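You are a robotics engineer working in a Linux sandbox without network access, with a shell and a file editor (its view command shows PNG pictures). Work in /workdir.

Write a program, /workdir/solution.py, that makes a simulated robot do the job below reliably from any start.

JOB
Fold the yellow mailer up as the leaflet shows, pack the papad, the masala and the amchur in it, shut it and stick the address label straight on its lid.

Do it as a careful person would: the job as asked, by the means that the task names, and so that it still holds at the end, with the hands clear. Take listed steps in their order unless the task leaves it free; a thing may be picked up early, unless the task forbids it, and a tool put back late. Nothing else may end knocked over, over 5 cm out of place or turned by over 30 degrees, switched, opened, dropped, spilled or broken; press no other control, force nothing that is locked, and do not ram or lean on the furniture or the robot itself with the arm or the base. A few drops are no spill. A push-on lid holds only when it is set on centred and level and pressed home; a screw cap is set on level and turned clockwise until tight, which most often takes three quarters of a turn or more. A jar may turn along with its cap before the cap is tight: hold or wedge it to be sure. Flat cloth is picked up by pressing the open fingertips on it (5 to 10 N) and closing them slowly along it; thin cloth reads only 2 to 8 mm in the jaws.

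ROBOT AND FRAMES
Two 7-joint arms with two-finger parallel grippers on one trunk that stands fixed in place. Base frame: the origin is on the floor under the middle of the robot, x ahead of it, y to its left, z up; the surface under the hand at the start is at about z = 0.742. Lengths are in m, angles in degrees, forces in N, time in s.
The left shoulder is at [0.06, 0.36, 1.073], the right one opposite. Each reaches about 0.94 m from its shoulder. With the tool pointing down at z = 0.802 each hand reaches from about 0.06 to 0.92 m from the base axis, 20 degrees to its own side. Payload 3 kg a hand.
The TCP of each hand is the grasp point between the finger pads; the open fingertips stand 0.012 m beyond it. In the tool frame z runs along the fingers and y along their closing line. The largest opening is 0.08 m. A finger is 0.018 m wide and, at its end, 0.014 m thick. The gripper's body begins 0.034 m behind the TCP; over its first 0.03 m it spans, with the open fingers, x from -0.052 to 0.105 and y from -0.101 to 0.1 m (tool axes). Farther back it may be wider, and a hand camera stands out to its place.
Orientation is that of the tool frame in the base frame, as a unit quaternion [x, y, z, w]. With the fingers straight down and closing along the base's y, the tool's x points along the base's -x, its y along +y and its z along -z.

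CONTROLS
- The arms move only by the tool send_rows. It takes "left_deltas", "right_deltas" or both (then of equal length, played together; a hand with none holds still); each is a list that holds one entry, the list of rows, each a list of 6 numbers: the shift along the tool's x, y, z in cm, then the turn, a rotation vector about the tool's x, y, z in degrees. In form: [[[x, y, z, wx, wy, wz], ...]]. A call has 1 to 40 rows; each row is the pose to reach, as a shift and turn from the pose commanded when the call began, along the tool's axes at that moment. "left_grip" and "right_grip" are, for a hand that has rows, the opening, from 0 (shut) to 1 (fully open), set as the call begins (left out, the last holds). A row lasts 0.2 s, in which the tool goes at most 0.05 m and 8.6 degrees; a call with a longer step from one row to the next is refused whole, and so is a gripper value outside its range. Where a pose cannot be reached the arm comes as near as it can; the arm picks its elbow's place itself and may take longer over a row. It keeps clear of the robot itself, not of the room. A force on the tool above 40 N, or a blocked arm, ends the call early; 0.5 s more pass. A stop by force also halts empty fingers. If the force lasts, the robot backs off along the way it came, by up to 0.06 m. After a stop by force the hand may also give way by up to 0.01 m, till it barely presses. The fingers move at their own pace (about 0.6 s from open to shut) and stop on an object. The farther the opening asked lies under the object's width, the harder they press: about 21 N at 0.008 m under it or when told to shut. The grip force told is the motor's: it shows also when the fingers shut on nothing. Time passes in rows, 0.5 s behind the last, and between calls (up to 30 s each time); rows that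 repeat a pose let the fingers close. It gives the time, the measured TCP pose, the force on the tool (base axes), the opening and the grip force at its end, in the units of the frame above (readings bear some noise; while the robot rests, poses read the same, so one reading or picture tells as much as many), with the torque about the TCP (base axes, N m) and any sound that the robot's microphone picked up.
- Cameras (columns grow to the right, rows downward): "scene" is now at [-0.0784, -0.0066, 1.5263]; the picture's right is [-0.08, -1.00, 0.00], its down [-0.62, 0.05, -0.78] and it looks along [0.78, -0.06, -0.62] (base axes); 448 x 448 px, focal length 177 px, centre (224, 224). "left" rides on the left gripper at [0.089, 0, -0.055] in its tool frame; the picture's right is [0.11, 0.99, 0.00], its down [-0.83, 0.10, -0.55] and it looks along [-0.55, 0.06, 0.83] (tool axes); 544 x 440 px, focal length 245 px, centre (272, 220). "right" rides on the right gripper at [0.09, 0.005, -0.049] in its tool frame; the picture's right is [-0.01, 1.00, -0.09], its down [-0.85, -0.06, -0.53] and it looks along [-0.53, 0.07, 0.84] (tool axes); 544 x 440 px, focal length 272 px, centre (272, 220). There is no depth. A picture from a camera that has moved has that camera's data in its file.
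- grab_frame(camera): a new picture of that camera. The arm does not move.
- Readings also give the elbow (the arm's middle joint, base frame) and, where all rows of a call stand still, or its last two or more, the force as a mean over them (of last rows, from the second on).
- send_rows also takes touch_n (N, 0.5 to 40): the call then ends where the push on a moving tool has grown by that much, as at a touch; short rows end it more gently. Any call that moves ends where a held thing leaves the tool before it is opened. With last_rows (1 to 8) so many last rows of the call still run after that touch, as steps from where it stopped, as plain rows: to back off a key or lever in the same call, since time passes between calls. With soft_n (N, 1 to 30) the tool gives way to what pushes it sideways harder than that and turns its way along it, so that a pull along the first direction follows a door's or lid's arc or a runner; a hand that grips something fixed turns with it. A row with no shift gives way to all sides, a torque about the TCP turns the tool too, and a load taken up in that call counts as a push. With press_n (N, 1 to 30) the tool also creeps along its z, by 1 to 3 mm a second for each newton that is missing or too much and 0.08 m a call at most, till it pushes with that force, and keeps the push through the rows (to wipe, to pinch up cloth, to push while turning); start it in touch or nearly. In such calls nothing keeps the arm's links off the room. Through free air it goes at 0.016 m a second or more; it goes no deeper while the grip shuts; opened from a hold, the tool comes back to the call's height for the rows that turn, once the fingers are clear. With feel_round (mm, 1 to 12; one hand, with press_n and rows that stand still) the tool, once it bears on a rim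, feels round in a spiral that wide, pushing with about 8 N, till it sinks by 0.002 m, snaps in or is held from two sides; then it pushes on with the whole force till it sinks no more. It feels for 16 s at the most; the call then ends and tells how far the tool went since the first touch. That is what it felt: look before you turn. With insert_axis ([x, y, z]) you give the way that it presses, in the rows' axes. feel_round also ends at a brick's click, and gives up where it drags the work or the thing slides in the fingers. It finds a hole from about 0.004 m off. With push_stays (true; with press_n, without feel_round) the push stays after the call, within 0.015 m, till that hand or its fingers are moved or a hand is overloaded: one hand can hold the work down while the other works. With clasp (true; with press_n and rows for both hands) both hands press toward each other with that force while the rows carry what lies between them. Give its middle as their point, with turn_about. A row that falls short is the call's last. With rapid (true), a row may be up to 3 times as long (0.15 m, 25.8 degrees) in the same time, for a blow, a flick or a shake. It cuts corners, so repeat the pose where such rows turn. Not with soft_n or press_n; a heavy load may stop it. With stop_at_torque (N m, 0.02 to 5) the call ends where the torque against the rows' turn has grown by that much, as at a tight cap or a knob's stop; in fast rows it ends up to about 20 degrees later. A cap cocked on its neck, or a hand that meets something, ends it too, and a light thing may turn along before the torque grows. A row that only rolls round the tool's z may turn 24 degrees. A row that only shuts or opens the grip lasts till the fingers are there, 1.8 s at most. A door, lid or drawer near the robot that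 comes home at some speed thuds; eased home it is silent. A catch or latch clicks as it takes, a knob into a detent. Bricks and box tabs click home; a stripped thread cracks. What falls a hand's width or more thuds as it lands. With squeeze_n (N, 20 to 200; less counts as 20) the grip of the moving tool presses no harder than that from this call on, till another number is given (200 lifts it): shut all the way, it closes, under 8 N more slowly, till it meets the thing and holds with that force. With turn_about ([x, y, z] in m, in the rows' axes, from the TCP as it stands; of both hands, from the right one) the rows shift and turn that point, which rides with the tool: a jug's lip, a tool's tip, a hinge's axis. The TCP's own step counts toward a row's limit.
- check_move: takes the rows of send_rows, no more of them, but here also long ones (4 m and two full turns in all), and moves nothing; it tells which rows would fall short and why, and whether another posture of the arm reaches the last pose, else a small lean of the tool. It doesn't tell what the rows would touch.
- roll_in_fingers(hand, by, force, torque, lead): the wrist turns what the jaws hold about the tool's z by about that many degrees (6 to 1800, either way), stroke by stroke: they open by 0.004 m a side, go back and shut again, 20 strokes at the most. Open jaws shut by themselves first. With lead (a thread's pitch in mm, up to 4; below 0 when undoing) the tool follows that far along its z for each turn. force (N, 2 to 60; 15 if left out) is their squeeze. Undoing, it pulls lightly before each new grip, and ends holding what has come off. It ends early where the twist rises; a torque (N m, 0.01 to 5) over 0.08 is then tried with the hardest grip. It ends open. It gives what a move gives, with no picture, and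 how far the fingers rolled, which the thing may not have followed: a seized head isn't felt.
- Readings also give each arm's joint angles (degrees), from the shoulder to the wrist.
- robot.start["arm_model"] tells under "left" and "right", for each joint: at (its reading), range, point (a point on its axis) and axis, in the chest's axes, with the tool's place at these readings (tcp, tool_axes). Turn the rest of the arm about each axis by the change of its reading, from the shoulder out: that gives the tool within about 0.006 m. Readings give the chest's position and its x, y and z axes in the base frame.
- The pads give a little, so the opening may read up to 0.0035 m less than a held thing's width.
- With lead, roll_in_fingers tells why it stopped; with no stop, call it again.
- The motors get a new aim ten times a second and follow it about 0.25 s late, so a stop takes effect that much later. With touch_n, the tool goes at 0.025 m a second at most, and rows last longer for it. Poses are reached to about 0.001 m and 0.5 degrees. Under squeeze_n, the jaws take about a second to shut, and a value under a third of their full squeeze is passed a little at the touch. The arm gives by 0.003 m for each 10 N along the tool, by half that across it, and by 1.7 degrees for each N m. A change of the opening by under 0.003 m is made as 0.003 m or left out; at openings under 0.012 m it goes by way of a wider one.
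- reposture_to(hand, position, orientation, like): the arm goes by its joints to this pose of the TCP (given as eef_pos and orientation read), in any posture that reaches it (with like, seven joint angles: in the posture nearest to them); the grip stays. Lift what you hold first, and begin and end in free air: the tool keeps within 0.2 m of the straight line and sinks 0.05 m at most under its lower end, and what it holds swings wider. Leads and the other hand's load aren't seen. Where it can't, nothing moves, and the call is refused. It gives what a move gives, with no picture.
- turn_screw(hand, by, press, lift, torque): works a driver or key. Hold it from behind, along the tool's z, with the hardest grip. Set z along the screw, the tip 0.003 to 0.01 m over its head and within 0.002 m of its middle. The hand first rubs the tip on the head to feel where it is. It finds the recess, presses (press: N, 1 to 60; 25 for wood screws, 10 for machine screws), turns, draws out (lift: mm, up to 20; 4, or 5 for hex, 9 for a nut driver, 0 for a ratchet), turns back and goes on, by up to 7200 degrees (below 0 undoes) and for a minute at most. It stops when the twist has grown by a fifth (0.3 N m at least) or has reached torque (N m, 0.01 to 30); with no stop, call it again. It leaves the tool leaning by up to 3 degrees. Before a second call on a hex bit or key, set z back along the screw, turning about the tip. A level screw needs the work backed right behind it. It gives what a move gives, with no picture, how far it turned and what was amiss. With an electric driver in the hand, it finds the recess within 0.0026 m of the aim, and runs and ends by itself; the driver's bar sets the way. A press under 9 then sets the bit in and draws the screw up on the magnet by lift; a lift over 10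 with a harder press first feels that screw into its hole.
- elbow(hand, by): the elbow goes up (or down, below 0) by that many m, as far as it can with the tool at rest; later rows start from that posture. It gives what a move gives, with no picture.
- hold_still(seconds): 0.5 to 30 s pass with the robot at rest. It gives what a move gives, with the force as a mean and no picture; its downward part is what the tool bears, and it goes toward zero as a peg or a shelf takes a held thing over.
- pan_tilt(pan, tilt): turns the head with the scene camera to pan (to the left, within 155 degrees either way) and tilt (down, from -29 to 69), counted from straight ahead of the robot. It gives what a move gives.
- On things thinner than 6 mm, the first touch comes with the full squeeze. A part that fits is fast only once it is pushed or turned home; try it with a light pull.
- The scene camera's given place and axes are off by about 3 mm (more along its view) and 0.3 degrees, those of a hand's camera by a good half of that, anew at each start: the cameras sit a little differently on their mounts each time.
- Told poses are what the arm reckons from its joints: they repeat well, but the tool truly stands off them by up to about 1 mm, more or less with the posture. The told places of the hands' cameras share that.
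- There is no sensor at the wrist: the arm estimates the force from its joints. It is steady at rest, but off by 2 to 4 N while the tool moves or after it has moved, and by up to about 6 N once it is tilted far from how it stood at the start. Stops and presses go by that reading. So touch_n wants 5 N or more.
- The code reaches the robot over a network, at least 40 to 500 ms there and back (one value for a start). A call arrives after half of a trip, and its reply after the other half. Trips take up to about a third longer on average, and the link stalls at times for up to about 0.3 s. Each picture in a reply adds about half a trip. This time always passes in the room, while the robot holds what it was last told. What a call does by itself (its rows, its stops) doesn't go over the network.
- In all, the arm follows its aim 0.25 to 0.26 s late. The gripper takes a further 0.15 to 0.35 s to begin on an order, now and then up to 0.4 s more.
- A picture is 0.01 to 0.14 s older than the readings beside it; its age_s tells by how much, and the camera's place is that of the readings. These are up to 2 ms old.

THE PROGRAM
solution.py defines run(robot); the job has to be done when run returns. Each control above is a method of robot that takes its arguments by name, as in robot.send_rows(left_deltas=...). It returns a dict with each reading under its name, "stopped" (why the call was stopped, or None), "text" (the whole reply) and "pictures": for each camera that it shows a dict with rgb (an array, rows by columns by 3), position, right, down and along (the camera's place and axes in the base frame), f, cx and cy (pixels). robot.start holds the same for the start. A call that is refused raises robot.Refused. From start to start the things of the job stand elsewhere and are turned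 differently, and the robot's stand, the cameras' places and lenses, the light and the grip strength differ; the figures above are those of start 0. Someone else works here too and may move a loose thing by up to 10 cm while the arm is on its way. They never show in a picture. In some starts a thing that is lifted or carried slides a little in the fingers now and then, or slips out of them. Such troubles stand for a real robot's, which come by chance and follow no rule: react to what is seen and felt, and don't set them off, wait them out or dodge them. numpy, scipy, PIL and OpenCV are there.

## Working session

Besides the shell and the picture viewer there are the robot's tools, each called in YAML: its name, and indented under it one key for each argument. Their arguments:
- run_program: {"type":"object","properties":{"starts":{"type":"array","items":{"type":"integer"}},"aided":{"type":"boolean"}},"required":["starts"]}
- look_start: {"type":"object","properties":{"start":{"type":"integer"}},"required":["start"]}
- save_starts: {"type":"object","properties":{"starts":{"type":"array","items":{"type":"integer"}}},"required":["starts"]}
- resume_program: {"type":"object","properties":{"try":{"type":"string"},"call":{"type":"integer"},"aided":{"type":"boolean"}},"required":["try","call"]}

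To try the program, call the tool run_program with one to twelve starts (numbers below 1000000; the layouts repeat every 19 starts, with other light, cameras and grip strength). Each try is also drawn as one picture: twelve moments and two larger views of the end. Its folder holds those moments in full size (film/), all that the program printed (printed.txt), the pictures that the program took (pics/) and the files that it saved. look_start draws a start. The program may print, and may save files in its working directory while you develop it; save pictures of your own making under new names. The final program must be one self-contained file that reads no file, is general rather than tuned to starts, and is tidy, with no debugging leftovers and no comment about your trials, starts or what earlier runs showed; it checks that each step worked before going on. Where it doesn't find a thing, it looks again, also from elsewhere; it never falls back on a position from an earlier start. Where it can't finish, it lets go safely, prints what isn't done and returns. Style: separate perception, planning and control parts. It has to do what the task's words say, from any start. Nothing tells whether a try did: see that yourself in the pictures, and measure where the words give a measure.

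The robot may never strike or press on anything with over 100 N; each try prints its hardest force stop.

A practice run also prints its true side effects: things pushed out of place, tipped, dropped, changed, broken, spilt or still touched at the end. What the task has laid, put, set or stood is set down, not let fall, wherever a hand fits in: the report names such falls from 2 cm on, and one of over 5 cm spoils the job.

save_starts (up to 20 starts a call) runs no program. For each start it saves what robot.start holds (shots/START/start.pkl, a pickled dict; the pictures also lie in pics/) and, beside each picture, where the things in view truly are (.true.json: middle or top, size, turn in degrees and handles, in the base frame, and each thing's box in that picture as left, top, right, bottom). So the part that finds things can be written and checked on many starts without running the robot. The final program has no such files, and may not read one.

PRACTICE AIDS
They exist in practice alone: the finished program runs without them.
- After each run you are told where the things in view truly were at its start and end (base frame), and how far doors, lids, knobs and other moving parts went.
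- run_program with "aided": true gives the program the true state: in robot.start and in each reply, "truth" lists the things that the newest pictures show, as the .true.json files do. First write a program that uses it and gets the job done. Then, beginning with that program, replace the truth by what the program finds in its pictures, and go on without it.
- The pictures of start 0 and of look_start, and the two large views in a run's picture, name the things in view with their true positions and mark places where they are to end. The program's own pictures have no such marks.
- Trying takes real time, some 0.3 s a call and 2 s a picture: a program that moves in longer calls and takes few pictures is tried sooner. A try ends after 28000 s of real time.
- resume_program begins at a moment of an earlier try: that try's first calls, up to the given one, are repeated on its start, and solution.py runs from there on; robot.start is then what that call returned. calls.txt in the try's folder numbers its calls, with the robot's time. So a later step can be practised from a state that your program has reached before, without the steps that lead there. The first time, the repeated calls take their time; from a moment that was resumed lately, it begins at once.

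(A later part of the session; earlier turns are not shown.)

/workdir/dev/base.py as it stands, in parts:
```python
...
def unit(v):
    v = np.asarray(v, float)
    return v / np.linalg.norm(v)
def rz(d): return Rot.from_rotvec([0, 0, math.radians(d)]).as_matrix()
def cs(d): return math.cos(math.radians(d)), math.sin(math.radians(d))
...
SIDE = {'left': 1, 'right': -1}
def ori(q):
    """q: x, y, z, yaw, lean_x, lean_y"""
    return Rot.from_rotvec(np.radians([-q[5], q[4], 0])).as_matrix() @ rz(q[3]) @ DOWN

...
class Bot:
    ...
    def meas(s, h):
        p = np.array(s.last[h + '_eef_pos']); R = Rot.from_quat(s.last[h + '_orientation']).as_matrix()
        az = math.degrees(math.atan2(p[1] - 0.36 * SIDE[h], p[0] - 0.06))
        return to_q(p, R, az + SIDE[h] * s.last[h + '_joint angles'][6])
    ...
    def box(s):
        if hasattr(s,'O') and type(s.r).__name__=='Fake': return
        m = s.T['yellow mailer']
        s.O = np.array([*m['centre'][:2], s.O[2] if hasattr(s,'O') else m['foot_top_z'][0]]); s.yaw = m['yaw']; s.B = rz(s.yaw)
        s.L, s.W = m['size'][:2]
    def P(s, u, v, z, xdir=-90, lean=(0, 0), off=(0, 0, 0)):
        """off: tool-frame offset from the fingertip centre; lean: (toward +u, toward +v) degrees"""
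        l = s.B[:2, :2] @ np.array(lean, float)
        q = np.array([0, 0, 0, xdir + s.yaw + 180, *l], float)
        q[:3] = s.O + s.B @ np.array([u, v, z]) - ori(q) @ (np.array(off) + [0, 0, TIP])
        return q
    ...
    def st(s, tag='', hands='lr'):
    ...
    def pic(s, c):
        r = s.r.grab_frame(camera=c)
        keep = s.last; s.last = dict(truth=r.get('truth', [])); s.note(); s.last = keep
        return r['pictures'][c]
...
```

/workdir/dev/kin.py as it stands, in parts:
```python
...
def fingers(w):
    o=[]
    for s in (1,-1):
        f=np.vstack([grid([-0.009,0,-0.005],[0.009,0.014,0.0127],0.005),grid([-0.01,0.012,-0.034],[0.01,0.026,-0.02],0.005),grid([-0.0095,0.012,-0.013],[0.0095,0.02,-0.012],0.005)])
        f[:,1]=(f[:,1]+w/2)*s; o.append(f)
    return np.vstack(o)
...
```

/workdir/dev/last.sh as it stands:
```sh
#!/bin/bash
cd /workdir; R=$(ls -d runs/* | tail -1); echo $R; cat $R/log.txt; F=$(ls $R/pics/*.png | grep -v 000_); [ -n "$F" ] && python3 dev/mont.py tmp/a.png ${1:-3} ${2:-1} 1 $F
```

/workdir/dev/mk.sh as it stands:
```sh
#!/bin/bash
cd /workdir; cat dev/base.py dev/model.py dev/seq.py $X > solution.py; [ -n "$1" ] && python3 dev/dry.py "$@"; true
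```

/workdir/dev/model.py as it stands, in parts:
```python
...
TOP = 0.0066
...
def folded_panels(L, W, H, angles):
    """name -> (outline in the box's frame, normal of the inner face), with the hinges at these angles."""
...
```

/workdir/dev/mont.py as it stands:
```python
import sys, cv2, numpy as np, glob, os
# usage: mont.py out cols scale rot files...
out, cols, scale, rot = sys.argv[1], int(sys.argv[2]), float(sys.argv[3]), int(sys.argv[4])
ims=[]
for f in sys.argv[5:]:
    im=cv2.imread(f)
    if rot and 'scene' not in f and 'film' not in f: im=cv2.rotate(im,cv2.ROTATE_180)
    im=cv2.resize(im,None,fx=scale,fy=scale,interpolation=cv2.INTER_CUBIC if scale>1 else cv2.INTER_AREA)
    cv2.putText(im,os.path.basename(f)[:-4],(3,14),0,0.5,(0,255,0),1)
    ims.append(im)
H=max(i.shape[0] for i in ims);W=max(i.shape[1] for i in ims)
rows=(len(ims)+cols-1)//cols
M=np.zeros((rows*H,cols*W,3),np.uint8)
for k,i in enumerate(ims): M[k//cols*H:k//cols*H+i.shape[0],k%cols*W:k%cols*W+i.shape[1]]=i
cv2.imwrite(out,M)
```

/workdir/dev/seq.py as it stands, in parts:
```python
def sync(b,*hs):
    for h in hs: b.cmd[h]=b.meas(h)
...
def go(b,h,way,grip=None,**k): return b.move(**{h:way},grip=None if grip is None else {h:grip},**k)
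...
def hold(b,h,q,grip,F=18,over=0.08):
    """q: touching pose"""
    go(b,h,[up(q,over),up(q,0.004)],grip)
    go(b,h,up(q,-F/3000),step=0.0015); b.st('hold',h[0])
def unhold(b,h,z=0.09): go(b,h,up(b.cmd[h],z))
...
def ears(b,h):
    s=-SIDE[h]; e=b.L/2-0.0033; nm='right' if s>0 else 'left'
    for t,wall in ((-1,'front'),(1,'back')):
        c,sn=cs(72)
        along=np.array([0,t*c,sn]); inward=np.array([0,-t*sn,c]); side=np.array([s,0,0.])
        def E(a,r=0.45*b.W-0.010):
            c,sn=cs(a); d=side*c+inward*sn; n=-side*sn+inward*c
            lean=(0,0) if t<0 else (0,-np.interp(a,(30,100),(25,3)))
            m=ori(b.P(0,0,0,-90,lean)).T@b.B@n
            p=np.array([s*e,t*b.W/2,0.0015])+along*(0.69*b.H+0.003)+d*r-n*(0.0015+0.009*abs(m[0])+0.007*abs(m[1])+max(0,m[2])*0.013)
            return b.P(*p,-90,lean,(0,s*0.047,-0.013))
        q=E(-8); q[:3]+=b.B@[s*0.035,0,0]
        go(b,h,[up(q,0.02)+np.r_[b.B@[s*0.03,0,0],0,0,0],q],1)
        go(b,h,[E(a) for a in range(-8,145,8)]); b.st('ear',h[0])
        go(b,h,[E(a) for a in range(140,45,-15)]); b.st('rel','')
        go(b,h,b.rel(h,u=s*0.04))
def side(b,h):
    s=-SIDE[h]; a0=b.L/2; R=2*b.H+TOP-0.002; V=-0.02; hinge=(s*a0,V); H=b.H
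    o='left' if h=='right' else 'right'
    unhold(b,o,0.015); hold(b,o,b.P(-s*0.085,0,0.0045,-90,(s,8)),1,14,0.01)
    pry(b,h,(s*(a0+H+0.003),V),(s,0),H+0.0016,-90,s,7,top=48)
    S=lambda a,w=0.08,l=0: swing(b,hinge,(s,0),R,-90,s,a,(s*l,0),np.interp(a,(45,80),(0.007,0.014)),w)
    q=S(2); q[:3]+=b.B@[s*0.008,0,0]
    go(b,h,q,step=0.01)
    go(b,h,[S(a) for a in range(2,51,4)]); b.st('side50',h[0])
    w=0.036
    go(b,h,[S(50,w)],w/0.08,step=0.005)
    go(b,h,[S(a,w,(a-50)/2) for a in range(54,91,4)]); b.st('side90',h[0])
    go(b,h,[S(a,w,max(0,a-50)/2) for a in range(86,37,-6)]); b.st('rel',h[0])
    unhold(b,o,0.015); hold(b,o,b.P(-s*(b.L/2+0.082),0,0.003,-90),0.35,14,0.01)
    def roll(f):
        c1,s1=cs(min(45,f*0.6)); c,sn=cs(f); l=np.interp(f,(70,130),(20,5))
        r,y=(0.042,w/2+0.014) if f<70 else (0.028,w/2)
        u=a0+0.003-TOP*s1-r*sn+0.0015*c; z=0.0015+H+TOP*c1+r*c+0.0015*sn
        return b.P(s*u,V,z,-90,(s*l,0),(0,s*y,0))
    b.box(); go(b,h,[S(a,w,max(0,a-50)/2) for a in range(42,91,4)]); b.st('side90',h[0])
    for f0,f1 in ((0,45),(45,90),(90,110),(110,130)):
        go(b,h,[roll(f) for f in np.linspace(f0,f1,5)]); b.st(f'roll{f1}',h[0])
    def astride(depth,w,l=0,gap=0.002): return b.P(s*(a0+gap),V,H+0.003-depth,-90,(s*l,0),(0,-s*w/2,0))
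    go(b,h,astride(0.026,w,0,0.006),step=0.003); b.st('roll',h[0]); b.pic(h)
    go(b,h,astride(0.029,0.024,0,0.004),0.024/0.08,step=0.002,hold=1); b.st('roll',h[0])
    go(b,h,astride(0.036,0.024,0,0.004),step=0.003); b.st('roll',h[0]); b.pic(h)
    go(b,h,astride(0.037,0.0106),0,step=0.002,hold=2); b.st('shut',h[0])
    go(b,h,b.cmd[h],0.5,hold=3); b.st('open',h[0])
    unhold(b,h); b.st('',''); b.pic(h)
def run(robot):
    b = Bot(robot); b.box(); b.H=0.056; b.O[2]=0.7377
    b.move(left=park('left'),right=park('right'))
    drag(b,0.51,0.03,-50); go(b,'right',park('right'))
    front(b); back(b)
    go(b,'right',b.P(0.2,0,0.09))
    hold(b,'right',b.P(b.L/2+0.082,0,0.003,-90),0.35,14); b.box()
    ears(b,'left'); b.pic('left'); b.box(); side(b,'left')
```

resume_program:
  try: "runs/023_start3"
  call: 23
  aided: true

```text
start 3: the program ran to its end; ended at 216 s after 59 calls; force stops 0; side effects: parcel right side is still touched; parcel right roll is still touched; parcel right inner is still touched; picture: runs/026_start3/film.png
truly, at the start (base frame, m): yellow mailer middle [0.543, 0.049, 0.739], turned -89.0 degrees; papad middle [0.458, 0.416, 0.747], turned 4.0 degrees; yellow mailer inside top [0.547, 0.049, 0.74], turned -89.0 degrees; masala middle [0.639, 0.458, 0.747], turned 0.0 degrees; amchur middle [0.612, 0.359, 0.747], turned 178.0 degrees; address label middle [0.703, -0.347, 0.813], turned -51.0 degrees; yellow mailer right inner wall middle [0.546, -0.129, 0.739], turned to -0.0 degrees (shut 90.0, open 0.0); yellow mailer right wall top middle [0.546, -0.098, 0.739], turned to -0.0 degrees (shut 90.0, open 0.0); yellow mailer right outer wall middle [0.545, -0.067, 0.739], turned to -0.0 degrees (shut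 90.0, open 0.0); yellow mailer right back ear middle [0.624, -0.058, 0.739], turned to 0.0 degrees (shut 90.0, open 0.0); yellow mailer right front ear middle [0.466, -0.06, 0.739], turned to -0.0 degrees (shut 90.0, open 0.0); yellow mailer right lid wing middle [0.705, -0.046, 0.739], turned to 0.0 degrees (shut 90.0, open 0.0); yellow mailer back wall middle [0.624, 0.05, 0.739], turned to -0.0 degrees (shut 90.0, open 0.0); yellow mailer front wall middle [0.463, 0.048, 0.739], turned to 0.0 degrees (shut 90.0, open 0.0); yellow mailer lid middle [0.703, 0.052, 0.739], turned to -0.0 degrees (shut 90.0, open 0.0); label feeder middle [0.738, -0.319, 0.775], turned -51.0 degrees
truly, at the end (base frame, m): yellow mailer middle [0.515, 0.008, 0.739], turned -54.0 degrees; papad middle [0.458, 0.416, 0.747], turned 4.0 degrees; yellow mailer inside top [0.518, 0.011, 0.741], turned -54.0 degrees; masala middle [0.639, 0.458, 0.747], turned 0.0 degrees; amchur middle [0.612, 0.359, 0.747], turned 178.0 degrees; address label middle [0.703, -0.347, 0.813], turned -51.0 degrees; yellow mailer right wall top middle [0.602, -0.111, 0.739], turned to 0.1 degrees (shut 90.0, open 0.0); yellow mailer right inner wall middle [0.62, -0.136, 0.739], turned to -0.1 degrees (shut 90.0, open 0.0); yellow mailer right outer wall middle [0.584, -0.086, 0.739], turned to -0.0 degrees (shut 90.0, open 0.0); yellow mailer right front ear middle [0.528, -0.116, 0.764], turned to -1.2 degrees (shut 90.0, open 0.0); yellow mailer right back ear middle [0.631, -0.041, 0.763], turned to -1.3 degrees (shut 90.0, open 0.0); yellow mailer left lid wing middle [0.535, 0.143, 0.838], turned to 1.0 degrees (shut 90.0, open 0.0); yellow mailer left back ear middle [0.495, 0.113, 0.771], turned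 to 59.4 degrees (shut 90.0, open 0.0); yellow mailer left front ear middle [0.426, 0.059, 0.771], turned to 67.4 degrees (shut 90.0, open 0.0); yellow mailer left outer wall middle [0.447, 0.102, 0.739], turned to -0.0 degrees (shut 90.0, open 0.0); yellow mailer lid middle [0.592, 0.064, 0.837], turned to 2.5 degrees (shut 90.0, open 0.0)
truly, parts that move: yellow mailer right inner wall turns from 90 (shut) to 0 (open) degrees: -0 at the start, -0.1 to -0 on the way, -0.1 at the end; yellow mailer right wall top turns from 90 (shut) to 0 (open) degrees: -0 at the start, -0 to 0.1 on the way, 0.1 at the end; yellow mailer right outer wall turns from 90 (shut) to 0 (open) degrees: -0 at the start, -1.1 to 0.1 on the way, -0 at the end; yellow mailer right back ear turns from 90 (shut) to 0 (open) degrees: 0 at the start, -3 to 0 on the way, -1.3 at the end; yellow mailer right front ear turns from 90 (shut) to 0 (open) degrees: -0 at the start, -1.3 to -0 on the way, -1.2 at the end; yellow mailer right lid wing turns from 90 (shut) to 0 (open) degrees: 0 at the start, 0 to 0 on the way, 0 at the end; yellow mailer back wall turns from 90 (shut) to 0 (open) degrees: -0 at the start, -0 to 138 on the way, 65.4 at the end; yellow mailer front wall turns from 90 (shut) to 0 (open) degrees: 0 at the start, 0 to 92.9 on the way, 69.8 at the end
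```

```bash
cd /workdir; dev/last.sh 3 0.9
```

```text
runs/026_start3
[3] hold r:49.8,-11.3,2.6 F-0.3,-5.2,17.5 w80 M0,-1,1 y0 t0 | f=70
[4] touch l:-113.6,252.2,0.0 F-2.4,-3.7,11.5 w80 M-1,-1,1 y0 t0 | f=70
[6] pried l:-114.5,241.9,31.7 F-3.2,7.1,1.3 w79 r:49.9,-11.0,2.6 F-0.1,-5.4,17.6 w80 M0,-1,1 y0 t0 | b=10 f=70
[7] off M0,-1,1 y0 t0 | b=6 f=70
[8] back l:-95.3,117.6,119.0 F-1.4,3.1,1.1 w80 r:49.9,-10.7,2.6 F0.2,-3.3,16.7 w80 M-1,-1,1 y0 t0 | b=79 f=70
[9] rel M-1,-1,1 y0 t0 | b=34 f=70
[12] hold r:173.5,0.2,3.6 F0.2,-5.5,16.3 w68 M-1,1,1 y0 t0 | b=34 f=70
[13] over l:-95.6,-6.0,55.6 F2.8,3.3,1.9 w80 r:173.2,0.8,3.7 F-0.2,-3.7,16.8 w68 M-1,-1,1 y1 t0 | b=138 f=70 lbe=-3 rbe=-3
[14] rel M-1,-1,1 y0 t0 | b=69 f=70
[15]  M-1,-1,1 y0 t0 | b=69 f=70
[20] hold r:170.7,0.6,2.4 F0.4,-5.7,13.7 w28 M-1,-0,1 y0 t0 | b=69 f=70 l=3
[23] ear l:-112.2,-31.8,39.1 F-0.9,-0.1,-0.6 w80 M1,3,1 y0 t0 | b? f=70 lfe=142 l?
[24] rel M1,3,1 y0 t0 | b? f=64 lfe=73 l?
[27] ear l:-111.5,33.6,38.9 F-0.8,-0.1,1.9 w80 M12,3,1 y-2 t0 | b=67 f? lbe=118 lfe=73 l?
[28] rel M12,3,1 y-2 t0 | b=66 f? lbe=60 lfe=73 l?
[33] hold r:84.9,1.0,3.4 F1.4,-1.2,10.3 w80 M-1,1,1 y0 t0 | b=66 f=64 lbe=60 lfe=73 l?
[34] touch l:-266.2,-18.7,0.4 F-2.3,-0.3,5.2 w80 M-1,1,1 y0 t0 | b=66 f=64 lbe=60 lfe=73 l?
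[36] pried l:-247.8,-19.2,22.2 F-2.8,-1.4,1.7 w80 r:85.7,1.4,3.4 F2.9,1.3,11.9 w80 M7,2,1 y1 t0 | b=66 f=64 lbe=59 lfe=73 li=5 lo=5 lt=6 l?
[37] off M7,2,1 y1 t0 | b=66 f=64 lbe=59 lfe=73 l?
[39] side50 l:-216.7,-19.5,83.4 F1.2,-1.1,-0.4 w80 M7,2,1 y1 t0 | b=66 f=64 lbe=59 lfe=73 l?
[41] side90 l:-120.4,-19.2,93.8 F-0.5,0.5,1.1 w36 M7,2,1 y1 t0 | b=66 f=64 lbe=59 lfe=73 l?
[42] rel l:-211.5,-19.3,65.6 F-1.1,-1.2,1.5 w36 M7,2,1 y1 t0 | b=66 f=64 lbe=59 lfe=73 l?
[45] hold r:170.7,0.7,2.5 F2.3,-1.7,9.1 w28 M7,2,1 y1 t0 | b=66 f=64 lbe=59 lfe=73 l?
[46] side90 l:-120.2,-20.0,94.8 F-0.8,-0.1,1.5 w36 M0,0,1 y0 t0 | b=66 f=64 lbe=59 lfe=73 l?
[47] roll45 l:-89.6,-20.0,83.6 F-0.8,0.7,2.0 w36 M0,0,1 y0 t0 | b=66 f=64 lbe=59 lfe=73 l?
[48] roll90 l:-76.4,-18.8,60.7 F-0.7,1.7,2.3 w36 M1,1,1 y0 t0 | b=66 f=66 lbe=59 lfe=72 l?
[49] roll110 l:-77.7,-18.5,52.9 F-1.1,1.8,3.9 w36 M1,-5,1 y1 t0 | b=66 f=77 lbe=59 lfe=69 l?
[50] roll130 l:-83.2,-18.3,45.2 F-0.8,1.9,2.9 w36 M0,-7,1 y2 t0 | b=66 f=86 lbe=59 lfe=61 l?
[51] roll l:-77.5,-19.1,36.4 F-4.1,1.2,8.6 w36 M-0,-12,1 y4 t0 | b=66 f=93 lbe=59 lfe=67 l?
[53] roll l:-79.1,-19.1,35.8 F-0.3,0.2,11.7 w24 M3,-12,1 y4 t0 | b=66 f=93 lbe=59 lfe=69 l?
[54] roll l:-80.8,-19.9,23.4 F1.4,-0.5,2.2 w24 M3,-15,1 y5 t0 | b=65 f=70 lbe=59 lfe=67 l?
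[56] shut l:-85.1,-19.2,22.8 F1.7,-0.4,1.0 w0 M3,-15,1 y5 t0 | b=65 f=70 lbe=59 lfe=67 l?
[57] open l:-85.2,-19.3,22.9 F1.7,-0.5,1.0 w40 M3,-15,1 y5 t0 | b=65 f=70 lbe=59 lfe=67 l?
[58]  M3,-15,1 y5 t0 | b=65 f=70 lbe=59 lfe=67 l?
```

```bash
cd /workdir && sed -n 38,46p runs/026_start3/calls.txt; cat > dev/clear.py <<'E'
"""distance of hand parts to the mailer's panels (dry runs only)"""
import numpy as np, cv2, kin
def dist(m,b,q,w,angles):
    R=m.ori(q); out={}
    parts=dict(kin.HANDP); f=kin.fingers(w); parts['f+']=(f[:len(f)//2],0); parts['f-']=(f[len(f)//2:],0)
    for name,(poly,n) in m.folded_panels(b.L,b.W,b.H,angles).items():
        e1=m.unit(poly[1]-poly[0]); E=np.array([e1,np.cross(n,e1),n]); P2=((poly-poly[0])@E.T)[:,:2]
        for k,(v,r) in parts.items():
            X=(((v@R.T+q[:3])-b.O)@b.B-poly[0])@E.T
            A=P2[None]; D=np.roll(P2,-1,0)[None]-A; Y=X[:,None,:2]-A
            t=np.clip((Y*D).sum(2)/(D*D).sum(2),0,1); de=np.linalg.norm(Y-t[...,None]*D,axis=2).min(1)
            cr=D[...,0]*Y[...,1]-D[...,1]*Y[...,0]; de[(cr>=0).all(1)|(cr<=0).all(1)]=0
            out[k,name]=np.hypot(de,X[:,2]).min()-r-0.0015
    for k,(v,r) in parts.items(): out[k,'table']=(v@R.T+q[:3])[:,2].min()-r-b.O[2]
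    return out
def report(m,b,tag,items,lim=0.008):
    best={}
    for i,(q,w,a) in enumerate(items):
        for k,d in dist(m,b,q,w,a).items():
            if d<best.get(k,(lim,))[0]: best[k]=(d,i)
    print(tag,len(items),'; '.join(f'{k[0]}/{k[1]} {d*1000:.0f}@{i}' for k,(d,i) in best.items()))
E
python3 - <<'E'
s=open('/workdir/dev/seq.py').read()
s=s.replace("def sync(",'''def chk(b,tag,items):
    if type(b.r).__name__=='Fake':
        import clear,types; clear.report(types.SimpleNamespace(**globals()),b,tag,items)
def sync(''',1)
s=s.replace("(25,3)))","(25,12)))")
s=s.replace("""        go(b,h,[E(a) for a in range(-8,145,8)]); b.st('ear',h[0])
""","""        chk(b,'ear',[(E(a),0.08,{'front':70,'back':70,wall+' ear'+'-+'[s>0]:max(a,0)}) for a in range(-8,130,8)])
        for a0 in (-8,40,88): go(b,h,[E(a) for a in range(a0+8,min(a0+49,130),8)]); b.st('ear',h[0])
""").replace("range(140,45,-15)","range(120,55,-15)")
a=s.index("def side(b"); z=s.index("def run(")
s=s[:a]+'''def side(b,h):
    s=-SIDE[h]; a0=b.L/2; V=-0.021; H=b.H; R=H-0.002; n='-+'[s>0]
    def S(lo,be,hh=0,d=0,l=-1,w=0.08,dz=0,V=V):
        ch=lo+be; c,sn=cs(ch); y=w/2+0.014
        p=np.array([a0,0.0015])+H*np.array(cs(lo))+TOP*np.array(cs(lo+be/2))+0.0015*np.array([sn,-c])
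        if ch<=90-l: r,k=R,hh
        elif ch<=180-l: r,k=R-hh,0
        else: r,k,y=R-hh-0.014,0,w/2
        p+=r*np.array([c,sn])
        return b.P(s*(p[0]-d),V,p[1]+dz,-90,(s*l,0),(0,s*y,-k))
    def line(*pts):
        out=[]
        for p,q in zip(pts,pts[1:]):
            out+=list(np.linspace(p,q,max(1,int(math.ceil((abs(q[0]-p[0])*1.5+abs(q[1]-p[1]))/9)))+1)[1:])
        chk(b,'side',[(S(*x),0.08,{'front':70,'back':70,'front ear'+n:90,'back ear'+n:90,'outer'+n:x[0],'top'+n:x[1]/2,'inner'+n:x[1]/2}) for x in out])
        return out
    go(b,h,[S(0,0,0,-0.007,dz=z) for z in (0.04,0.004,0.001,-0.002)],1); b.st('touch',h[0])
    dz=b.meas(h)[2]-S(0,0)[2]+0.0002
    go(b,h,[S(0,0,0,d,dz=dz) for d in (-0.004,-0.001,0.0015,0.003)]); b.st('edge')
    go(b,h,[S(*x,dz=dz) for x in line((0,0,0,0.003),(0,2,0,0.003),(0,6,0,0.003),(0,25,0.001,0.003))]); b.st('p25')
    go(b,h,[S(*x) for x in line((0,25,0.001,0.003),(0,50,0.002,0.002),(12,62,0.011,0))]); b.st('p74')
    go(b,h,[S(*x) for x in line((12,62,0.011,0,-1),(45,62,0.011,0,8))]); b.st('lo45',h[0])
    go(b,h,[S(*x) for x in line((45,62,0.011,0,8),(86,62,0.011,0,12))]); b.st('lo86',h[0])
    go(b,h,[S(*x) for x in line((86,62,0.011,0,12),(88,90,0.011,0,8))]); b.st('be90',h[0]); b.pic(h)
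    go(b,h,[S(*x) for x in line((88,90,0.011,0,8),(90,115,0.011,0,5))]); b.st('be115',h[0])
    go(b,h,[S(*x) for x in line((90,115,0.011,0,5),(90,140,0.011,0,0))]); b.st('be140',h[0]); b.pic(h)
'''+s[z:]
open('/workdir/dev/seq.py','w').write(s)
E
cat > dev/x.py <<'E'
def run(robot):
    b = Bot(robot); b.box(); b.H=0.056; b.O[2]=0.7377; P=b.P
    unhold(b,'right',0.012)
    hold(b,'right',b.P(b.L/2+0.036,0,0.003,-90,(0,0)),1,20,0.012); b.box()
    go(b,'left',P(-0.22,0,0.12))
    ears(b,'left'); b.box(); side(b,'left')
E
X=dev/x.py dev/mk.sh 3 runs/026_start3 20
```

```text
38 122.3 s send_rows
39 122.5 s grab_frame
40 124.7 s send_rows
41 128.1 s send_rows
42 130.4 s send_rows
43 132.6 s send_rows
44 136.5 s send_rows
45 139.2 s send_rows
46 144.5 s send_rows
call 5 ears+12: 138 ('body', 'body') row 9/10 left j4
ear 18 f-/front ear- -1@1
call 11 ears+12: 129 ('body', 'body') row 0/11 left unreachable
ear 18 body/lid -2@0; f-/back ear- -1@1; body/wing- -2@0; f-/wing- -0@0
call 12 ears+14: 140 ('body', 'body') row 0/8 left unreachable
call 13 ears+14: 67 ('body', 'body') row 5/6 left unreachable left j7
call 15 ears+15: 51 ('body', 'body') row 0/5 left unreachable left j7
call 16 ears+16: 76 ('body', 'body') row 0/4 left unreachable left j7
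call 17 side+16: 76 ('body', 'body') row 0/12 left unreachable left j7
side 5 f-/inner- -0@4; f+/table 4@0; f-/table 2@0
side 7 f-/inner- -1@3
side 6 f-/inner- -0@5
side 7 f-/inner- -0@1
side 4 f-/inner- -0@1
side 4 f-/inner- -0@1
side 3 f-/inner- -0@0
time 52 calls 25
```

```bash
cd /workdir && cat > tmp/opt_ear.py <<'E'
import sys; sys.path.insert(0,'dev'); sys.path.insert(0,'.')
import numpy as np, itertools, clear, solution as m
b=m.Bot.__new__(m.Bot); b.O=np.zeros(3); b.yaw=-90; b.B=m.rz(-90)
def E(a,t,yaw,lu,lv,s=-1,wall=70):
    e=b.L/2-0.0033; c,sn=m.cs(wall); r=0.45*b.W-0.010
    along=np.array([0,t*c,sn]); inward=np.array([0,-t*sn,c]); side=np.array([s,0,0.])
    c,sn=m.cs(a); d=side*c+inward*sn; n=-side*sn+inward*c
    lean=(s*lu,lv); xd=-90+s*yaw
    k=m.ori(b.P(0,0,0,xd,lean)).T@b.B@n
    p=np.array([s*e,t*b.W/2,0.0015])+along*(0.69*b.H+0.003)+d*r-n*(0.0015+0.009*abs(k[0])+0.007*abs(k[1])+max(0,k[2])*0.013)
    return b.P(*p,xd,lean,(0,s*0.047,-0.013))
for a in (-8,20,50,90,125):
    res=[]
    for yaw,lu,lv in itertools.product((-15,0,15),(0,10),(-10,-20,-28)):
        worst=(9,)
        for b.L,b.W,b.H in ((0.17,0.101,0.065),(0.17,0.113,0.053)):
            d=clear.dist(m,b,E(a,1,yaw,lu,lv),0.08,{'front':70,'back':70,'lid':5,'front ear-':65,'back ear-':max(a,0)})
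            d.pop(('f-','back ear-')); k=min(d,key=d.get); worst=min(worst,(round(d[k]*1000),k)) if len(worst)>1 else (round(d[k]*1000),k)
        res.append((worst[0],yaw,lu,lv,'/'.join(worst[1])))
    print(a,sorted(res,reverse=True)[:6])
E
python3 tmp/opt_ear.py
```

```text
-8 [(0, 15, 10, -28, 'body/wing-'), (-1, 0, 10, -28, 'body/wing-'), (-2, 15, 0, -28, 'body/wing-'), (-3, 0, 0, -28, 'body/wing-'), (-7, 15, 10, -20, 'body/wing-'), (-8, 15, 0, -20, 'body/wing-')]
20 [(14, 15, 10, -28, 'box/wing-'), (11, 0, 0, -28, 'f-/wing-'), (9, 15, 10, -20, 'body/wing-'), (8, 0, 10, -20, 'body/wing-'), (8, 0, 10, -28, 'f+/table'), (8, 0, 0, -20, 'body/wing-')]
50 [(18, -15, 0, -28, 'f+/inner-'), (17, 0, 0, -28, 'box/wing-'), (16, -15, 0, -20, 'body/wing-'), (15, 0, 10, -10, 'f+/table'), (15, 0, 10, -20, 'f+/table'), (14, 0, 10, -28, 'f+/inner-')]
90 [(19, -15, 0, -20, 'f-/back'), (18, 15, 0, -28, 'box/wing-'), (18, 0, 0, -20, 'box/wing-'), (18, 0, 0, -28, 'f-/back'), (17, 15, 10, -28, 'box/wing-'), (17, 0, 10, -28, 'f+/inner-')]
125 [(21, 0, 0, -20, 'box/wing-'), (20, 15, 0, -28, 'box/wing-'), (18, 0, 10, -28, 'f+/inner-'), (18, 0, 0, -28, 'cam/front ear-'), (17, 0, 10, -20, 'box/wing-'), (17, -15, 0, -10, 'box/wing-')]
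```

```bash
cd /workdir && python3 - <<'E'
s=open('tmp/opt_ear.py').read()
s=s.replace("def E(a,t,yaw,lu,lv,s=-1,wall=70)","def E(a,t,yaw,lu,lv,w,fs,s=-1,wall=70)").replace("(0,s*0.047,-0.013)","(0,fs*(w/2+0.007),-0.011)")
s=s[:s.index("for a in (-8")]+'''
for a in (-10,):
  for w,fs,yaws in ((0.08,-1,(0,20,40)),(0.08,-1,(-30,-60,-90,-110)),(0.08,1,(60,90,110)),(0,-1,(0,20,40,60,90)),(0,-1,(-60,-90,-110))):
    res=[]
    for yaw,lu,lv in itertools.product(yaws,(0,10,25,40),(0,-15,-25,-35)):
        worst=(99,)
        for b.L,b.W,b.H in ((0.17,0.101,0.065),(0.17,0.113,0.053)):
            d=clear.dist(m,b,E(a,1,yaw,lu,lv,w,fs),w,{'front':70,'back':70,'lid':3,'front ear-':0,'back ear-':max(a,0)})
            d.pop(('f-','back ear-'));d.pop(('f+','back ear-')); k=min(d,key=d.get); worst=min(worst,(round(d[k]*1000),k))
        res.append((worst[0],yaw,lu,lv,'/'.join(worst[1])))
    print(a,w,fs,sorted(res,reverse=True)[:5])
'''
open('tmp/opt_ear2.py','w').write(s)
E
time python3 tmp/opt_ear2.py
```

```text
-10 0.08 -1 [(7, 20, 10, -35, 'body/wing-'), (4, 40, 25, -25, 'body/wing-'), (3, 0, 0, -35, 'body/wing-'), (2, 0, 10, -35, 'cam/inner-'), (0, 40, 25, -35, 'cam/table')]
-10 0.08 -1 [(5, -90, 40, 0, 'body/wing-'), (4, -110, 40, 0, 'body/wing-'), (0, -110, 40, -15, 'body/front ear-'), (-4, -110, 25, -15, 'body/wing-'), (-8, -90, 40, -15, 'body/front ear-')]
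-10 0.08 1 [(2, 90, 40, 0, 'cam/table'), (1, 60, 40, 0, 'body/wing-'), (0, 60, 40, -15, 'cam/inner-'), (-2, 60, 25, -25, 'body/front'), (-3, 60, 25, -15, 'body/wing-')]
-10 0 -1 [(2, 90, 40, -25, 'cam/table'), (1, 60, 40, 0, 'body/wing-'), (1, 0, 25, -35, 'box/wing-'), (0, 40, 40, -15, 'box/wing-'), (0, 0, 25, -25, 'body/wing-')]
-10 0 -1 [(11, -110, 40, -25, 'body/wing-'), (9, -110, 40, -35, 'body/front ear-'), (4, -90, 40, -15, 'body/wing-'), (4, -90, 40, -25, 'body/wing-'), (2, -60, 40, 0, 'body/wing-')]
real	0m7.841s
user	0m8.007s
sys	0m0.032s
```

```bash
cd /workdir && python3 - <<'E'
s=open('/workdir/dev/seq.py').read()
s=s.replace("""lean=(0,0) if t<0 else (0,-np.interp(a,(30,100),(25,12)))
            m=ori(b.P(0,0,0,-90,lean)).T@b.B@n""","""k=np.interp(a,(0,70),(1,0)); lean=(0,5) if t<0 else (s*10*k,-20-14*k); xd=-90+(t>0)*s*20*k
            m=ori(b.P(0,0,0,xd,lean)).T@b.B@n""").replace("b.P(*p,-90,lean,(0,s*0.047,-0.013))","b.P(*p,xd,lean,(0,s*0.047,-0.011))")
open('/workdir/dev/seq.py','w').write(s)
E
X=dev/x.py dev/mk.sh 3 runs/026_start3 20 | grep -v side
```

```text
call 5 ears+12: 136 ('body', 'body') row 9/10 left j4
ear 18 f-/front ear- -1@7
call 11 ears+12: 129 ('body', 'body') row 0/13 left j6 left unreachable
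ear 18 f-/back ear- -1@8
call 12 ears+14: 97 ('body', 'body') row 7/8 left j6 left unreachable
time 52 calls 25
```

resume_program:
  try: "runs/026_start3"
  call: 43
  aided: true

```text
start 3: the program ran to its end; ended at 188 s after 27 calls; force stops 0; side effects: parcel is still touched; parcel right inner is still touched; parcel left inner is still touched; picture: runs/027_start3/film.png
truly, at the start (base frame, m): yellow mailer middle [0.543, 0.049, 0.739], turned -89.0 degrees; papad middle [0.458, 0.416, 0.747], turned 4.0 degrees; yellow mailer inside top [0.547, 0.049, 0.74], turned -89.0 degrees; masala middle [0.639, 0.458, 0.747], turned 0.0 degrees; amchur middle [0.612, 0.359, 0.747], turned 178.0 degrees; address label middle [0.703, -0.347, 0.813], turned -51.0 degrees; yellow mailer right inner wall middle [0.546, -0.129, 0.739], turned to -0.0 degrees (shut 90.0, open 0.0); yellow mailer right wall top middle [0.546, -0.098, 0.739], turned to -0.0 degrees (shut 90.0, open 0.0); yellow mailer right outer wall middle [0.545, -0.067, 0.739], turned to -0.0 degrees (shut 90.0, open 0.0); yellow mailer right back ear middle [0.624, -0.058, 0.739], turned to 0.0 degrees (shut 90.0, open 0.0); yellow mailer right front ear middle [0.466, -0.06, 0.739], turned to -0.0 degrees (shut 90.0, open 0.0); yellow mailer right lid wing middle [0.705, -0.046, 0.739], turned to 0.0 degrees (shut 90.0, open 0.0); yellow mailer back wall middle [0.624, 0.05, 0.739], turned to -0.0 degrees (shut 90.0, open 0.0); yellow mailer front wall middle [0.463, 0.048, 0.739], turned to 0.0 degrees (shut 90.0, open 0.0); yellow mailer lid middle [0.703, 0.052, 0.739], turned to -0.0 degrees (shut 90.0, open 0.0); label feeder middle [0.738, -0.319, 0.775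], turned -51.0 degrees
truly, at the end (base frame, m): yellow mailer middle [0.516, 0.026, 0.739], turned -55.0 degrees; yellow mailer inside top [0.52, 0.028, 0.74], turned -55.0 degrees; address label middle [0.703, -0.347, 0.813], turned -51.0 degrees; yellow mailer right outer wall middle [0.583, -0.07, 0.739], turned to 0.0 degrees (shut 90.0, open 0.0); yellow mailer left wall top middle [0.463, 0.104, 0.798], turned to 18.8 degrees (shut 90.0, open 0.0); yellow mailer right wall top middle [0.6, -0.096, 0.739], turned to -0.1 degrees (shut 90.0, open 0.0); yellow mailer left inner wall middle [0.477, 0.083, 0.789], turned to 103.5 degrees (shut 90.0, open 0.0); yellow mailer left front ear middle [0.429, 0.071, 0.773], turned to 85.2 degrees (shut 90.0, open 0.0); yellow mailer left outer wall middle [0.464, 0.102, 0.767], turned to 83.0 degrees (shut 90.0, open 0.0); yellow mailer right inner wall middle [0.617, -0.121, 0.739], turned to 0.1 degrees (shut 90.0, open 0.0); yellow mailer right front ear middle [0.523, -0.101, 0.761], turned to -1.2 degrees (shut 90.0, open 0.0); yellow mailer right back ear middle [0.632, -0.026, 0.762], turned to -1.3 degrees (shut 90.0, open 0.0); yellow mailer front wall middle [0.461, -0.012, 0.763], turned to 59.2 degrees (shut 90.0, open 0.0); yellow mailer back wall middle [0.571, 0.063, 0.764], turned to 61.8 degrees (shut 90.0, open 0.0); yellow mailer right lid wing middle [0.655, 0.003, 0.835], turned to 0.0 degrees (shut 90.0, open 0.0); yellow mailer lid middle [0.6, 0.083, 0.834], turned to 2.8 degrees (shut 90.0, open 0.0)
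truly, parts that move: yellow mailer right inner wall turns from 90 (shut) to 0 (open) degrees: -0 at the start, -0 to 0.2 on the way, 0.1 at the end; yellow mailer right wall top turns from 90 (shut) to 0 (open) degrees: -0 at the start, -0.2 to -0 on the way, -0.1 at the end; yellow mailer right outer wall turns from 90 (shut) to 0 (open) degrees: -0 at the start, -1.1 to 0.1 on the way, 0 at the end; yellow mailer right back ear turns from 90 (shut) to 0 (open) degrees: 0 at the start, -3 to 0 on the way, -1.3 at the end; yellow mailer right front ear turns from 90 (shut) to 0 (open) degrees: -0 at the start, -1.3 to -0 on the way, -1.2 at the end; yellow mailer right lid wing turns from 90 (shut) to 0 (open) degrees: 0 at the start, 0 to 0 on the way, 0 at the end; yellow mailer back wall turns from 90 (shut) to 0 (open) degrees: -0 at the start, -0 to 138 on the way, 61.8 at the end; yellow mailer front wall turns from 90 (shut) to 0 (open) degrees: 0 at the start, 0 to 72.7 on the way, 59.2 at the end
```

```bash
cd /workdir; dev/last.sh 3 1
```

```text
runs/027_start3
[3] hold r:124.4,-0.4,1.9 F1.1,-10.6,28.1 w80 M1,1,1 y0 t0 | b=69 f=70
[6] ear l:-169.5,-52.7,34.0 F0.4,-0.7,0.6 w80 M8,-0,1 y3 t0 | b=68 f=73 lfe=35
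[7] ear l:-142.0,-31.6,41.1 F-0.7,0.8,-0.3 w80 M8,-0,1 y3 t0 | b=68 f=71 lfe=78
[8] ear l:-121.6,-29.6,41.6 F-0.4,0.7,0.4 w80 M8,-0,1 y3 t0 | b=68 f=70 lfe=106
[9] rel M7,0,1 y3 t0 | b=68 f=69 lfe=53
[12] ear l:-167.2,62.7,35.4 F-3.0,-0.7,0.9 w80 M7,0,1 y3 t0 | b=78 f=69 lbe=25 lfe=53
[13] ear l:-142.7,34.2,42.1 F-1.7,-1.8,0.3 w80 M7,0,1 y3 t0 | b=78 f=69 lbe=76 lfe=53
[14] ear l:-122.0,31.3,42.2 F-3.0,-1.8,1.1 w80 M7,0,1 y3 t0 | b=79 f=69 lbe=127 lfe=53
[15] rel M7,0,1 y3 t0 | b=69 f=69 lbe=64 lfe=53
[17] touch l:-266.1,-20.8,0.0 F-0.1,-1.9,6.7 w80 M0,0,1 y0 t0 | b=69 f=69 lbe=64 lfe=53
[18] edge l:-257.7,-21.2,0.6 F-4.8,-1.1,4.4 w79 r:118.8,-5.0,2.0 F6.7,-3.6,25.0 w80 M0,0,1 y0 t0 | b=69 f=69 lbe=64 lfe=53
[19] p25 l:-253.8,-21.1,22.6 F-4.9,-0.2,-0.3 w79 r:118.8,-5.0,2.0 F6.8,-3.3,24.8 w80 M0,0,1 y0 t0 | b=69 f=69 lbe=64 lfe=53 li=7 lo=4 lt=8
[20] p74 l:-218.8,-21.3,58.8 F-1.2,-1.9,1.7 w80 r:118.8,-4.9,2.0 F6.7,-3.6,24.9 w80 M0,0,1 y0 t0 | b=69 f=69 lbe=64 lfe=53 li=22 lo=2 lt=49
[21] lo45 l:-172.8,-21.0,80.8 F0.1,0.2,1.6 w80 M0,0,1 y0 t0 | b=69 f=67 lbe=64 lfe=55 li=21 lo=33 lt=55
[22] lo86 l:-107.0,-21.0,75.9 F-1.0,0.6,2.0 w80 M0,0,1 y0 t0 | b=62 f=59 lbe=78 lfe=77 li=19 lo=70 lt=61
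[23] be90 l:-96.6,-21.0,59.4 F0.2,-0.6,4.7 w80 M0,0,1 y0 t0 | b=62 f=58 lbe=80 lfe=80 li=39 lo=73 lt=61
[25] be115 l:-94.3,-20.9,48.5 F1.2,-1.4,6.0 w80 M0,0,1 y0 t0 | b? f=59 lbe? lfe=82 li=79 lo=78 lt=37
[26] be140 l:-95.6,-20.7,44.8 F12.1,-1.6,16.0 w80 M-1,-0,1 y0 t0 | b? f=59 lbe? lfe=85 li=103 lo=83 lt=19
```

View /workdir/tmp/a.png

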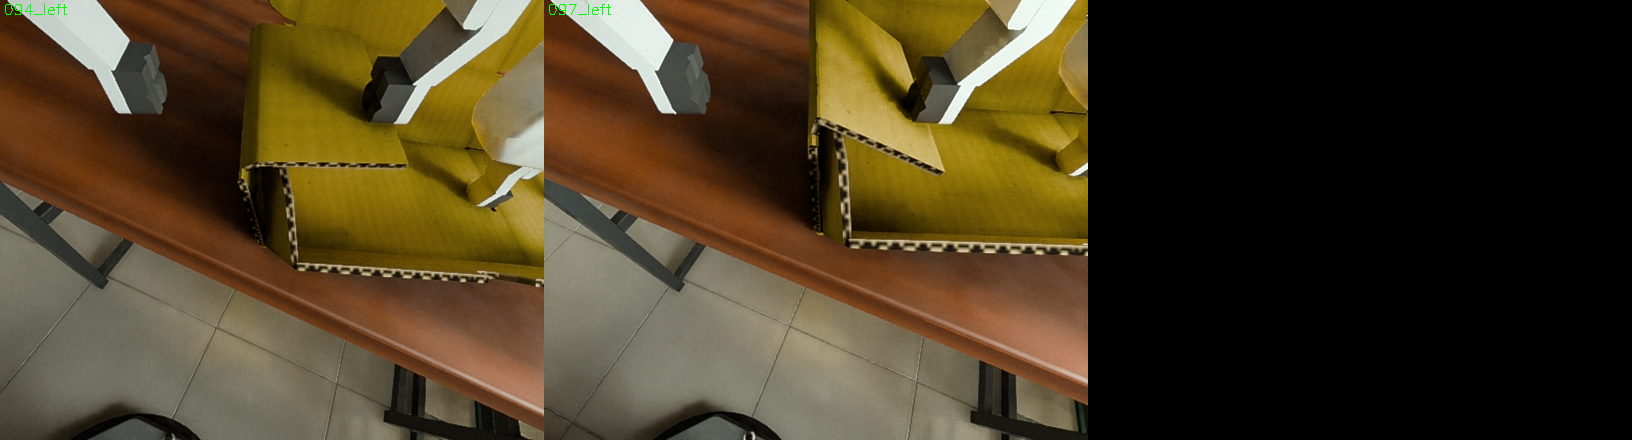

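```bash
cd /workdir && grep -l wait runs/0*/log.txt; for f in $(grep -l wait runs/0*/log.txt); do echo $f; grep -B4 -A4 wait $f | cut -c1-170; done | head -60
```

```text
runs/006_start0/log.txt
runs/010_start3/log.txt
runs/011_start3/log.txt
runs/018_start3/log.txt
runs/019_start3/log.txt
runs/020_start3/log.txt
runs/006_start0/log.txt
[25] fold120 r:60.1,-37.4,44.0 F0.8,-0.3,1.1 w0 M-8,30,2 y-86 t0 | fw=25 lbe=1 llw~1 low=1
[26] back r:60.8,-76.0,40.4 F0.4,0.4,0.5 w0 M-8,30,2 y-86 t0 | fw=25 lbe=1 llw=1 low=1
[27] fold135 r:60.3,-25.9,38.4 F-1.4,-0.1,2.0 w0 M-8,30,2 y-86 t0 | fw=25 lbe=1 llw~1 low=1
[28] back r:59.8,-64.9,45.6 F0.8,0.5,0.5 w0 M-8,30,2 y-86 t0 | fw=25 lbe=1 llw~1 low=1
[29] wait l:-75.2,4.4,3.8 F-3.3,3.1,20.6 w47 r:59.9,-64.8,45.7 F1.0,0.6,0.7 w0 M-7,30,2 y-86 t0 | fw=25 lbe=1 llw~1 low=1
runs/010_start3/log.txt
[14] back r:50.0,-102.7,14.2 F0.0,1.1,3.5 w0 M-3,18,2 y4 t0 | fw=12
[15] fold105 l:-30.9,38.2,6.6 F-1.2,0.8,10.9 w64 r:50.2,-55.4,34.2 F-0.3,-0.1,1.7 w0 M-3,17,2 y4 t0 | fw=12
[16] back r:49.8,-95.6,22.0 F-0.3,0.8,3.7 w0 M-3,17,2 y4 t0 | fw=12
[17] fold105 l:-30.8,38.2,6.6 F-1.0,0.9,10.7 w64 r:49.9,-55.6,34.3 F-0.3,-1.5,4.5 w0 M-3,17,2 y4 t0 | fw=12
[18] wait l:-30.7,38.2,6.6 F-0.8,1.0,10.6 w64 r:50.0,-55.8,34.2 F-0.2,-1.6,4.4 w0 M-3,17,2 y4 t0 | fw=12
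[19] back r:50.0,-95.9,22.4 F1.0,-0.6,2.3 w0 M-3,17,2 y4 t0 | fw=12
[20] fold120 l:-30.4,38.0,6.6 F-1.2,1.2,10.7 w64 r:49.6,-44.3,29.1 F-0.8,-1.4,2.3 w0 M-3,17,2 y4 t0 | fw=12
[21] back r:49.4,-85.7,27.3 F0.1,-1.1,2.3 w0 M-3,17,2 y4 t0 | fw=12
[22] fold135 l:-30.3,38.0,6.6 F-1.1,1.9,10.0 w64 r:49.2,-39.3,23.5 F2.5,-14.3,12.2 w0 M-3,17,2 y4 t0 | fw=12
--
STOP in row 15 (right hand): the force on the tool passed its limit at 43 N (the readings are from after the stop); the commanded pose is now the m
[24] fold150 l:-30.7,38.9,6.7 F0.1,-2.0,3.6 w64 r:46.3,-40.8,20.2 F1.1,-0.8,3.9 w10 M-3,17,2 y4 t0 | fw=9
STOP in row 3 (right hand): the force on the tool passed its limit at 46 N (the readings are from after the stop); the commanded pose is now the me
[25] back r:46.6,-41.3,20.8 F-0.5,-0.5,2.3 w0 M-3,18,2 y4 t0 | fw=9
[26] wait l:-30.4,39.3,6.7 F1.2,-0.8,2.2 w64 r:48.2,-40.9,22.0 F0.6,-0.7,5.0 w0 M-3,18,2 y4 t0 | fw=9
runs/011_start3/log.txt
[ 0.03650343 -0.20066764  0.06      ] 32.2
[23] rel r:29.6,-52.3,37.9 F1.7,-1.8,1.5 w56 M0,0,2 y0 t0 |
[25] grip r:29.8,-71.3,33.4 F2.5,1.1,1.3 w0 M0,0,2 y0 t0 |
[26] fold105 r:29.6,-42.9,37.4 F0.8,0.2,1.0 w0 M0,0,2 y0 t0 |
[27] wait r:29.6,-43.1,37.4 F0.8,-0.0,0.8 w0 M0,0,2 y0 t0 |
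[-0.06033991 -0.01894981  0.02      ] 31.7
[29] rel r:29.7,-52.8,38.4 F-0.4,0.4,1.9 w56 M0,0,2 y0 t0 |
[31] grip r:29.7,-71.0,33.7 F0.6,-0.7,2.6 w0 M0,0,2 y0 t0 |
[32] fold120 r:29.2,-35.2,33.8 F0.3,-0.9,1.7 w0 M0,0,2 y0 t0 |
--
[36] grip r:29.8,-71.4,33.0 F1.7,-0.4,3.0 w0 M0,0,2 y0 t0 |
[37] fold135 r:28.9,-25.1,32.2 F3.5,-4.9,14.2 w0 M0,2,2 y0 t0 |
[ 1.16156857  0.07973998 -0.16      ] 23.1
[39] rel r:29.5,-34.6,33.8 F-1.7,0.8,1.5 w56 M0,2,2 y0 t0 |
[41] wait l:-300.5,-3.5,199.8 F0.1,-0.6,-0.1 w64 r:29.7,-71.7,32.8 F1.0,-0.0,3.5 w56 M0,0,2 y0 t0 |
runs/018_start3/log.txt
[20] rel r:65.1,-143.5,30.7 F-1.1,1.8,4.3 w80 M1,2,1 y1 t0 | fw=47
[21] fold105 l:-49.5,10.1,5.0 F0.8,3.4,15.5 w80 r:63.8,-98.1,44.6 F-2.4,-4.4,3.7 w80 M1,2,1 y1 t0 | fw=99
[22] rel r:65.6,-131.8,38.3 F2.5,0.5,2.7 w80 M1,2,1 y1 t0 | fw=62
[23] fold105 l:-49.5,10.1,5.0 F0.6,3.2,15.5 w80 r:64.1,-98.2,43.5 F1.5,-4.2,2.9 w80 M1,2,1 y1 t0 | fw=99
[24] wait M1,2,1 y1 t0 | fw=99
[25] rel r:64.8,-130.8,37.6 F2.2,1.1,2.4 w80 M1,2,1 y1 t0 | fw=63
[26] fold120 l:-49.5,10.1,5.0 F0.6,3.1,15.6 w80 r:64.1,-88.1,40.2 F-0.7,-3.5,2.6 w80 M1,2,1 y1 t0 | fw=115
[27] rel r:64.9,-118.2,42.3 F1.3,1.1,0.5 w80 M1,2,1 y1 t0 | fw=77
[28] clear M5,7,1 y3 t0 | fw=62
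runs/019_start3/log.txt
[1] rel r:49.9,-150.0,23.6 F-1.1,0.1,2.5 w80 M0,0,1 y0 t0 | fw=62
[2] wait15 M0,0,1 y0 t0 | fw=62
STOP in row 5 (left hand): the force on the tool passed its limit at 40 N (the readings are from after the stop); the commanded pose is now the mea
[5] hold l:-168.9,2.0,3.6 F4.2,1.6,13.3 w64 r:50.6,-149.5,23.7 F-0.8,1.1,3.1 w80 M-119,51,1 y31 t0 | fw=19 lfe=-2
[6] fold120 r:50.5,-86.9,39.2 F0.5,1.3,3.3 w80 M-119,51,1 y31 t0 | fw=18 lfe=-2
[7] rel r:50.8,-149.7,23.3 F0.7,3.2,1.4 w80 M-119,51,1 y31 t0 | fw=17
[8] fold120 r:50.3,-87.4,39.4 F0.7,-1.1,2.4 w80 M-119,51,1 y31 t0 | fw=16
[9] wait30 M-119,51,1 y31 t0 | fw=12
[10] rel r:50.2,-149.2,23.3 F-1.6,0.7,1.3 w80 M-119,51,1 y31 t0 | fw=12
[11] fold140 r:50.1,-75.1,30.4 F1.0,-0.8,0.5 w80 M-119,51,1 y31 t0 | fw=12
[12] rel r:50.5,-149.4,23.7 F1.4,-0.4,0.8 w80 M-119,51,1 y31 t0 | fw=12
```

```bash
cd /workdir && cut -c1-150 runs/020_start3/log.txt | sed 's/l:[^r]*r:/r:/'
```

```text
[1] rel r:49.9,-150.0,23.6 F-1.1,0.1,2.5 w80 M0,0,1 y0 t0 | fw=62
[2] wait15 M0,0,1 y0 t0 | fw=62
STOP in row 21 (left hand): the force on the tool passed its limit at 44 N (the readings are from after the stop); the commanded pose is now the me
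[4] hold r:50.2,-149.8,23.7 F0.1,-0.1,0.2 w80 M0,0,1 y0 t0 | fw=62
[5] fold120 r:50.2,-87.2,40.5 F2.6,-3.5,3.6 w80 M-1,4,1 y1 t0 | fw=113
[6] rel r:49.9,-150.3,24.0 F0.8,1.1,1.5 w80 M-1,4,1 y1 t0 | fw=63
[7] fold120 r:49.9,-87.0,40.8 F-2.8,-2.5,3.1 w80 M-1,4,1 y1 t0 | fw=114
[8] wait30 M0,4,1 y1 t0 | fw=113
[9] rel r:50.3,-149.7,23.9 F0.5,0.7,3.4 w80 M0,4,1 y1 t0 | fw=66
[10] fold140 r:49.9,-74.9,32.7 F-2.0,-2.2,6.0 w80 M0,4,1 y1 t0 | fw=134
[11] rel r:50.0,-149.5,23.7 F1.9,0.4,2.0 w80 M0,4,1 y1 t0 | fw=72
[12] fold155 r:49.4,-69.5,27.1 F0.3,-7.0,13.5 w79 M-1,4,1 y1 t0 | fw=140 lfe=-5 rfe=-5
[13] rel r:49.9,-147.1,27.4 F-0.1,2.6,0.4 w80 M-1,4,1 y1 t0 | fw=77
[14] fold170 r:49.3,-64.7,21.6 F3.0,-11.2,27.1 w79 M-0,6,1 y2 t0 | fw=144 lfe=-11 rfe=-11
[15] rel r:50.3,-149.6,23.4 F1.3,1.6,3.4 w80 M-0,5,1 y2 t0 | fw=82 lfe=-4 rfe=-4
[16] fold180 r:49.4,-63.7,18.3 F3.8,-13.1,34.1 w79 M-0,6,1 y2 t0 | fw=146 lfe=-17 rfe=-17
[17] rel r:50.3,-150.7,23.5 F0.1,0.4,2.8 w80 M-0,6,1 y2 t0 | fw=84 lfe=-8 rfe=-8
[18] wait30 M-0,6,1 y2 t0 | fw=84 lfe=-8 rfe=-8
```

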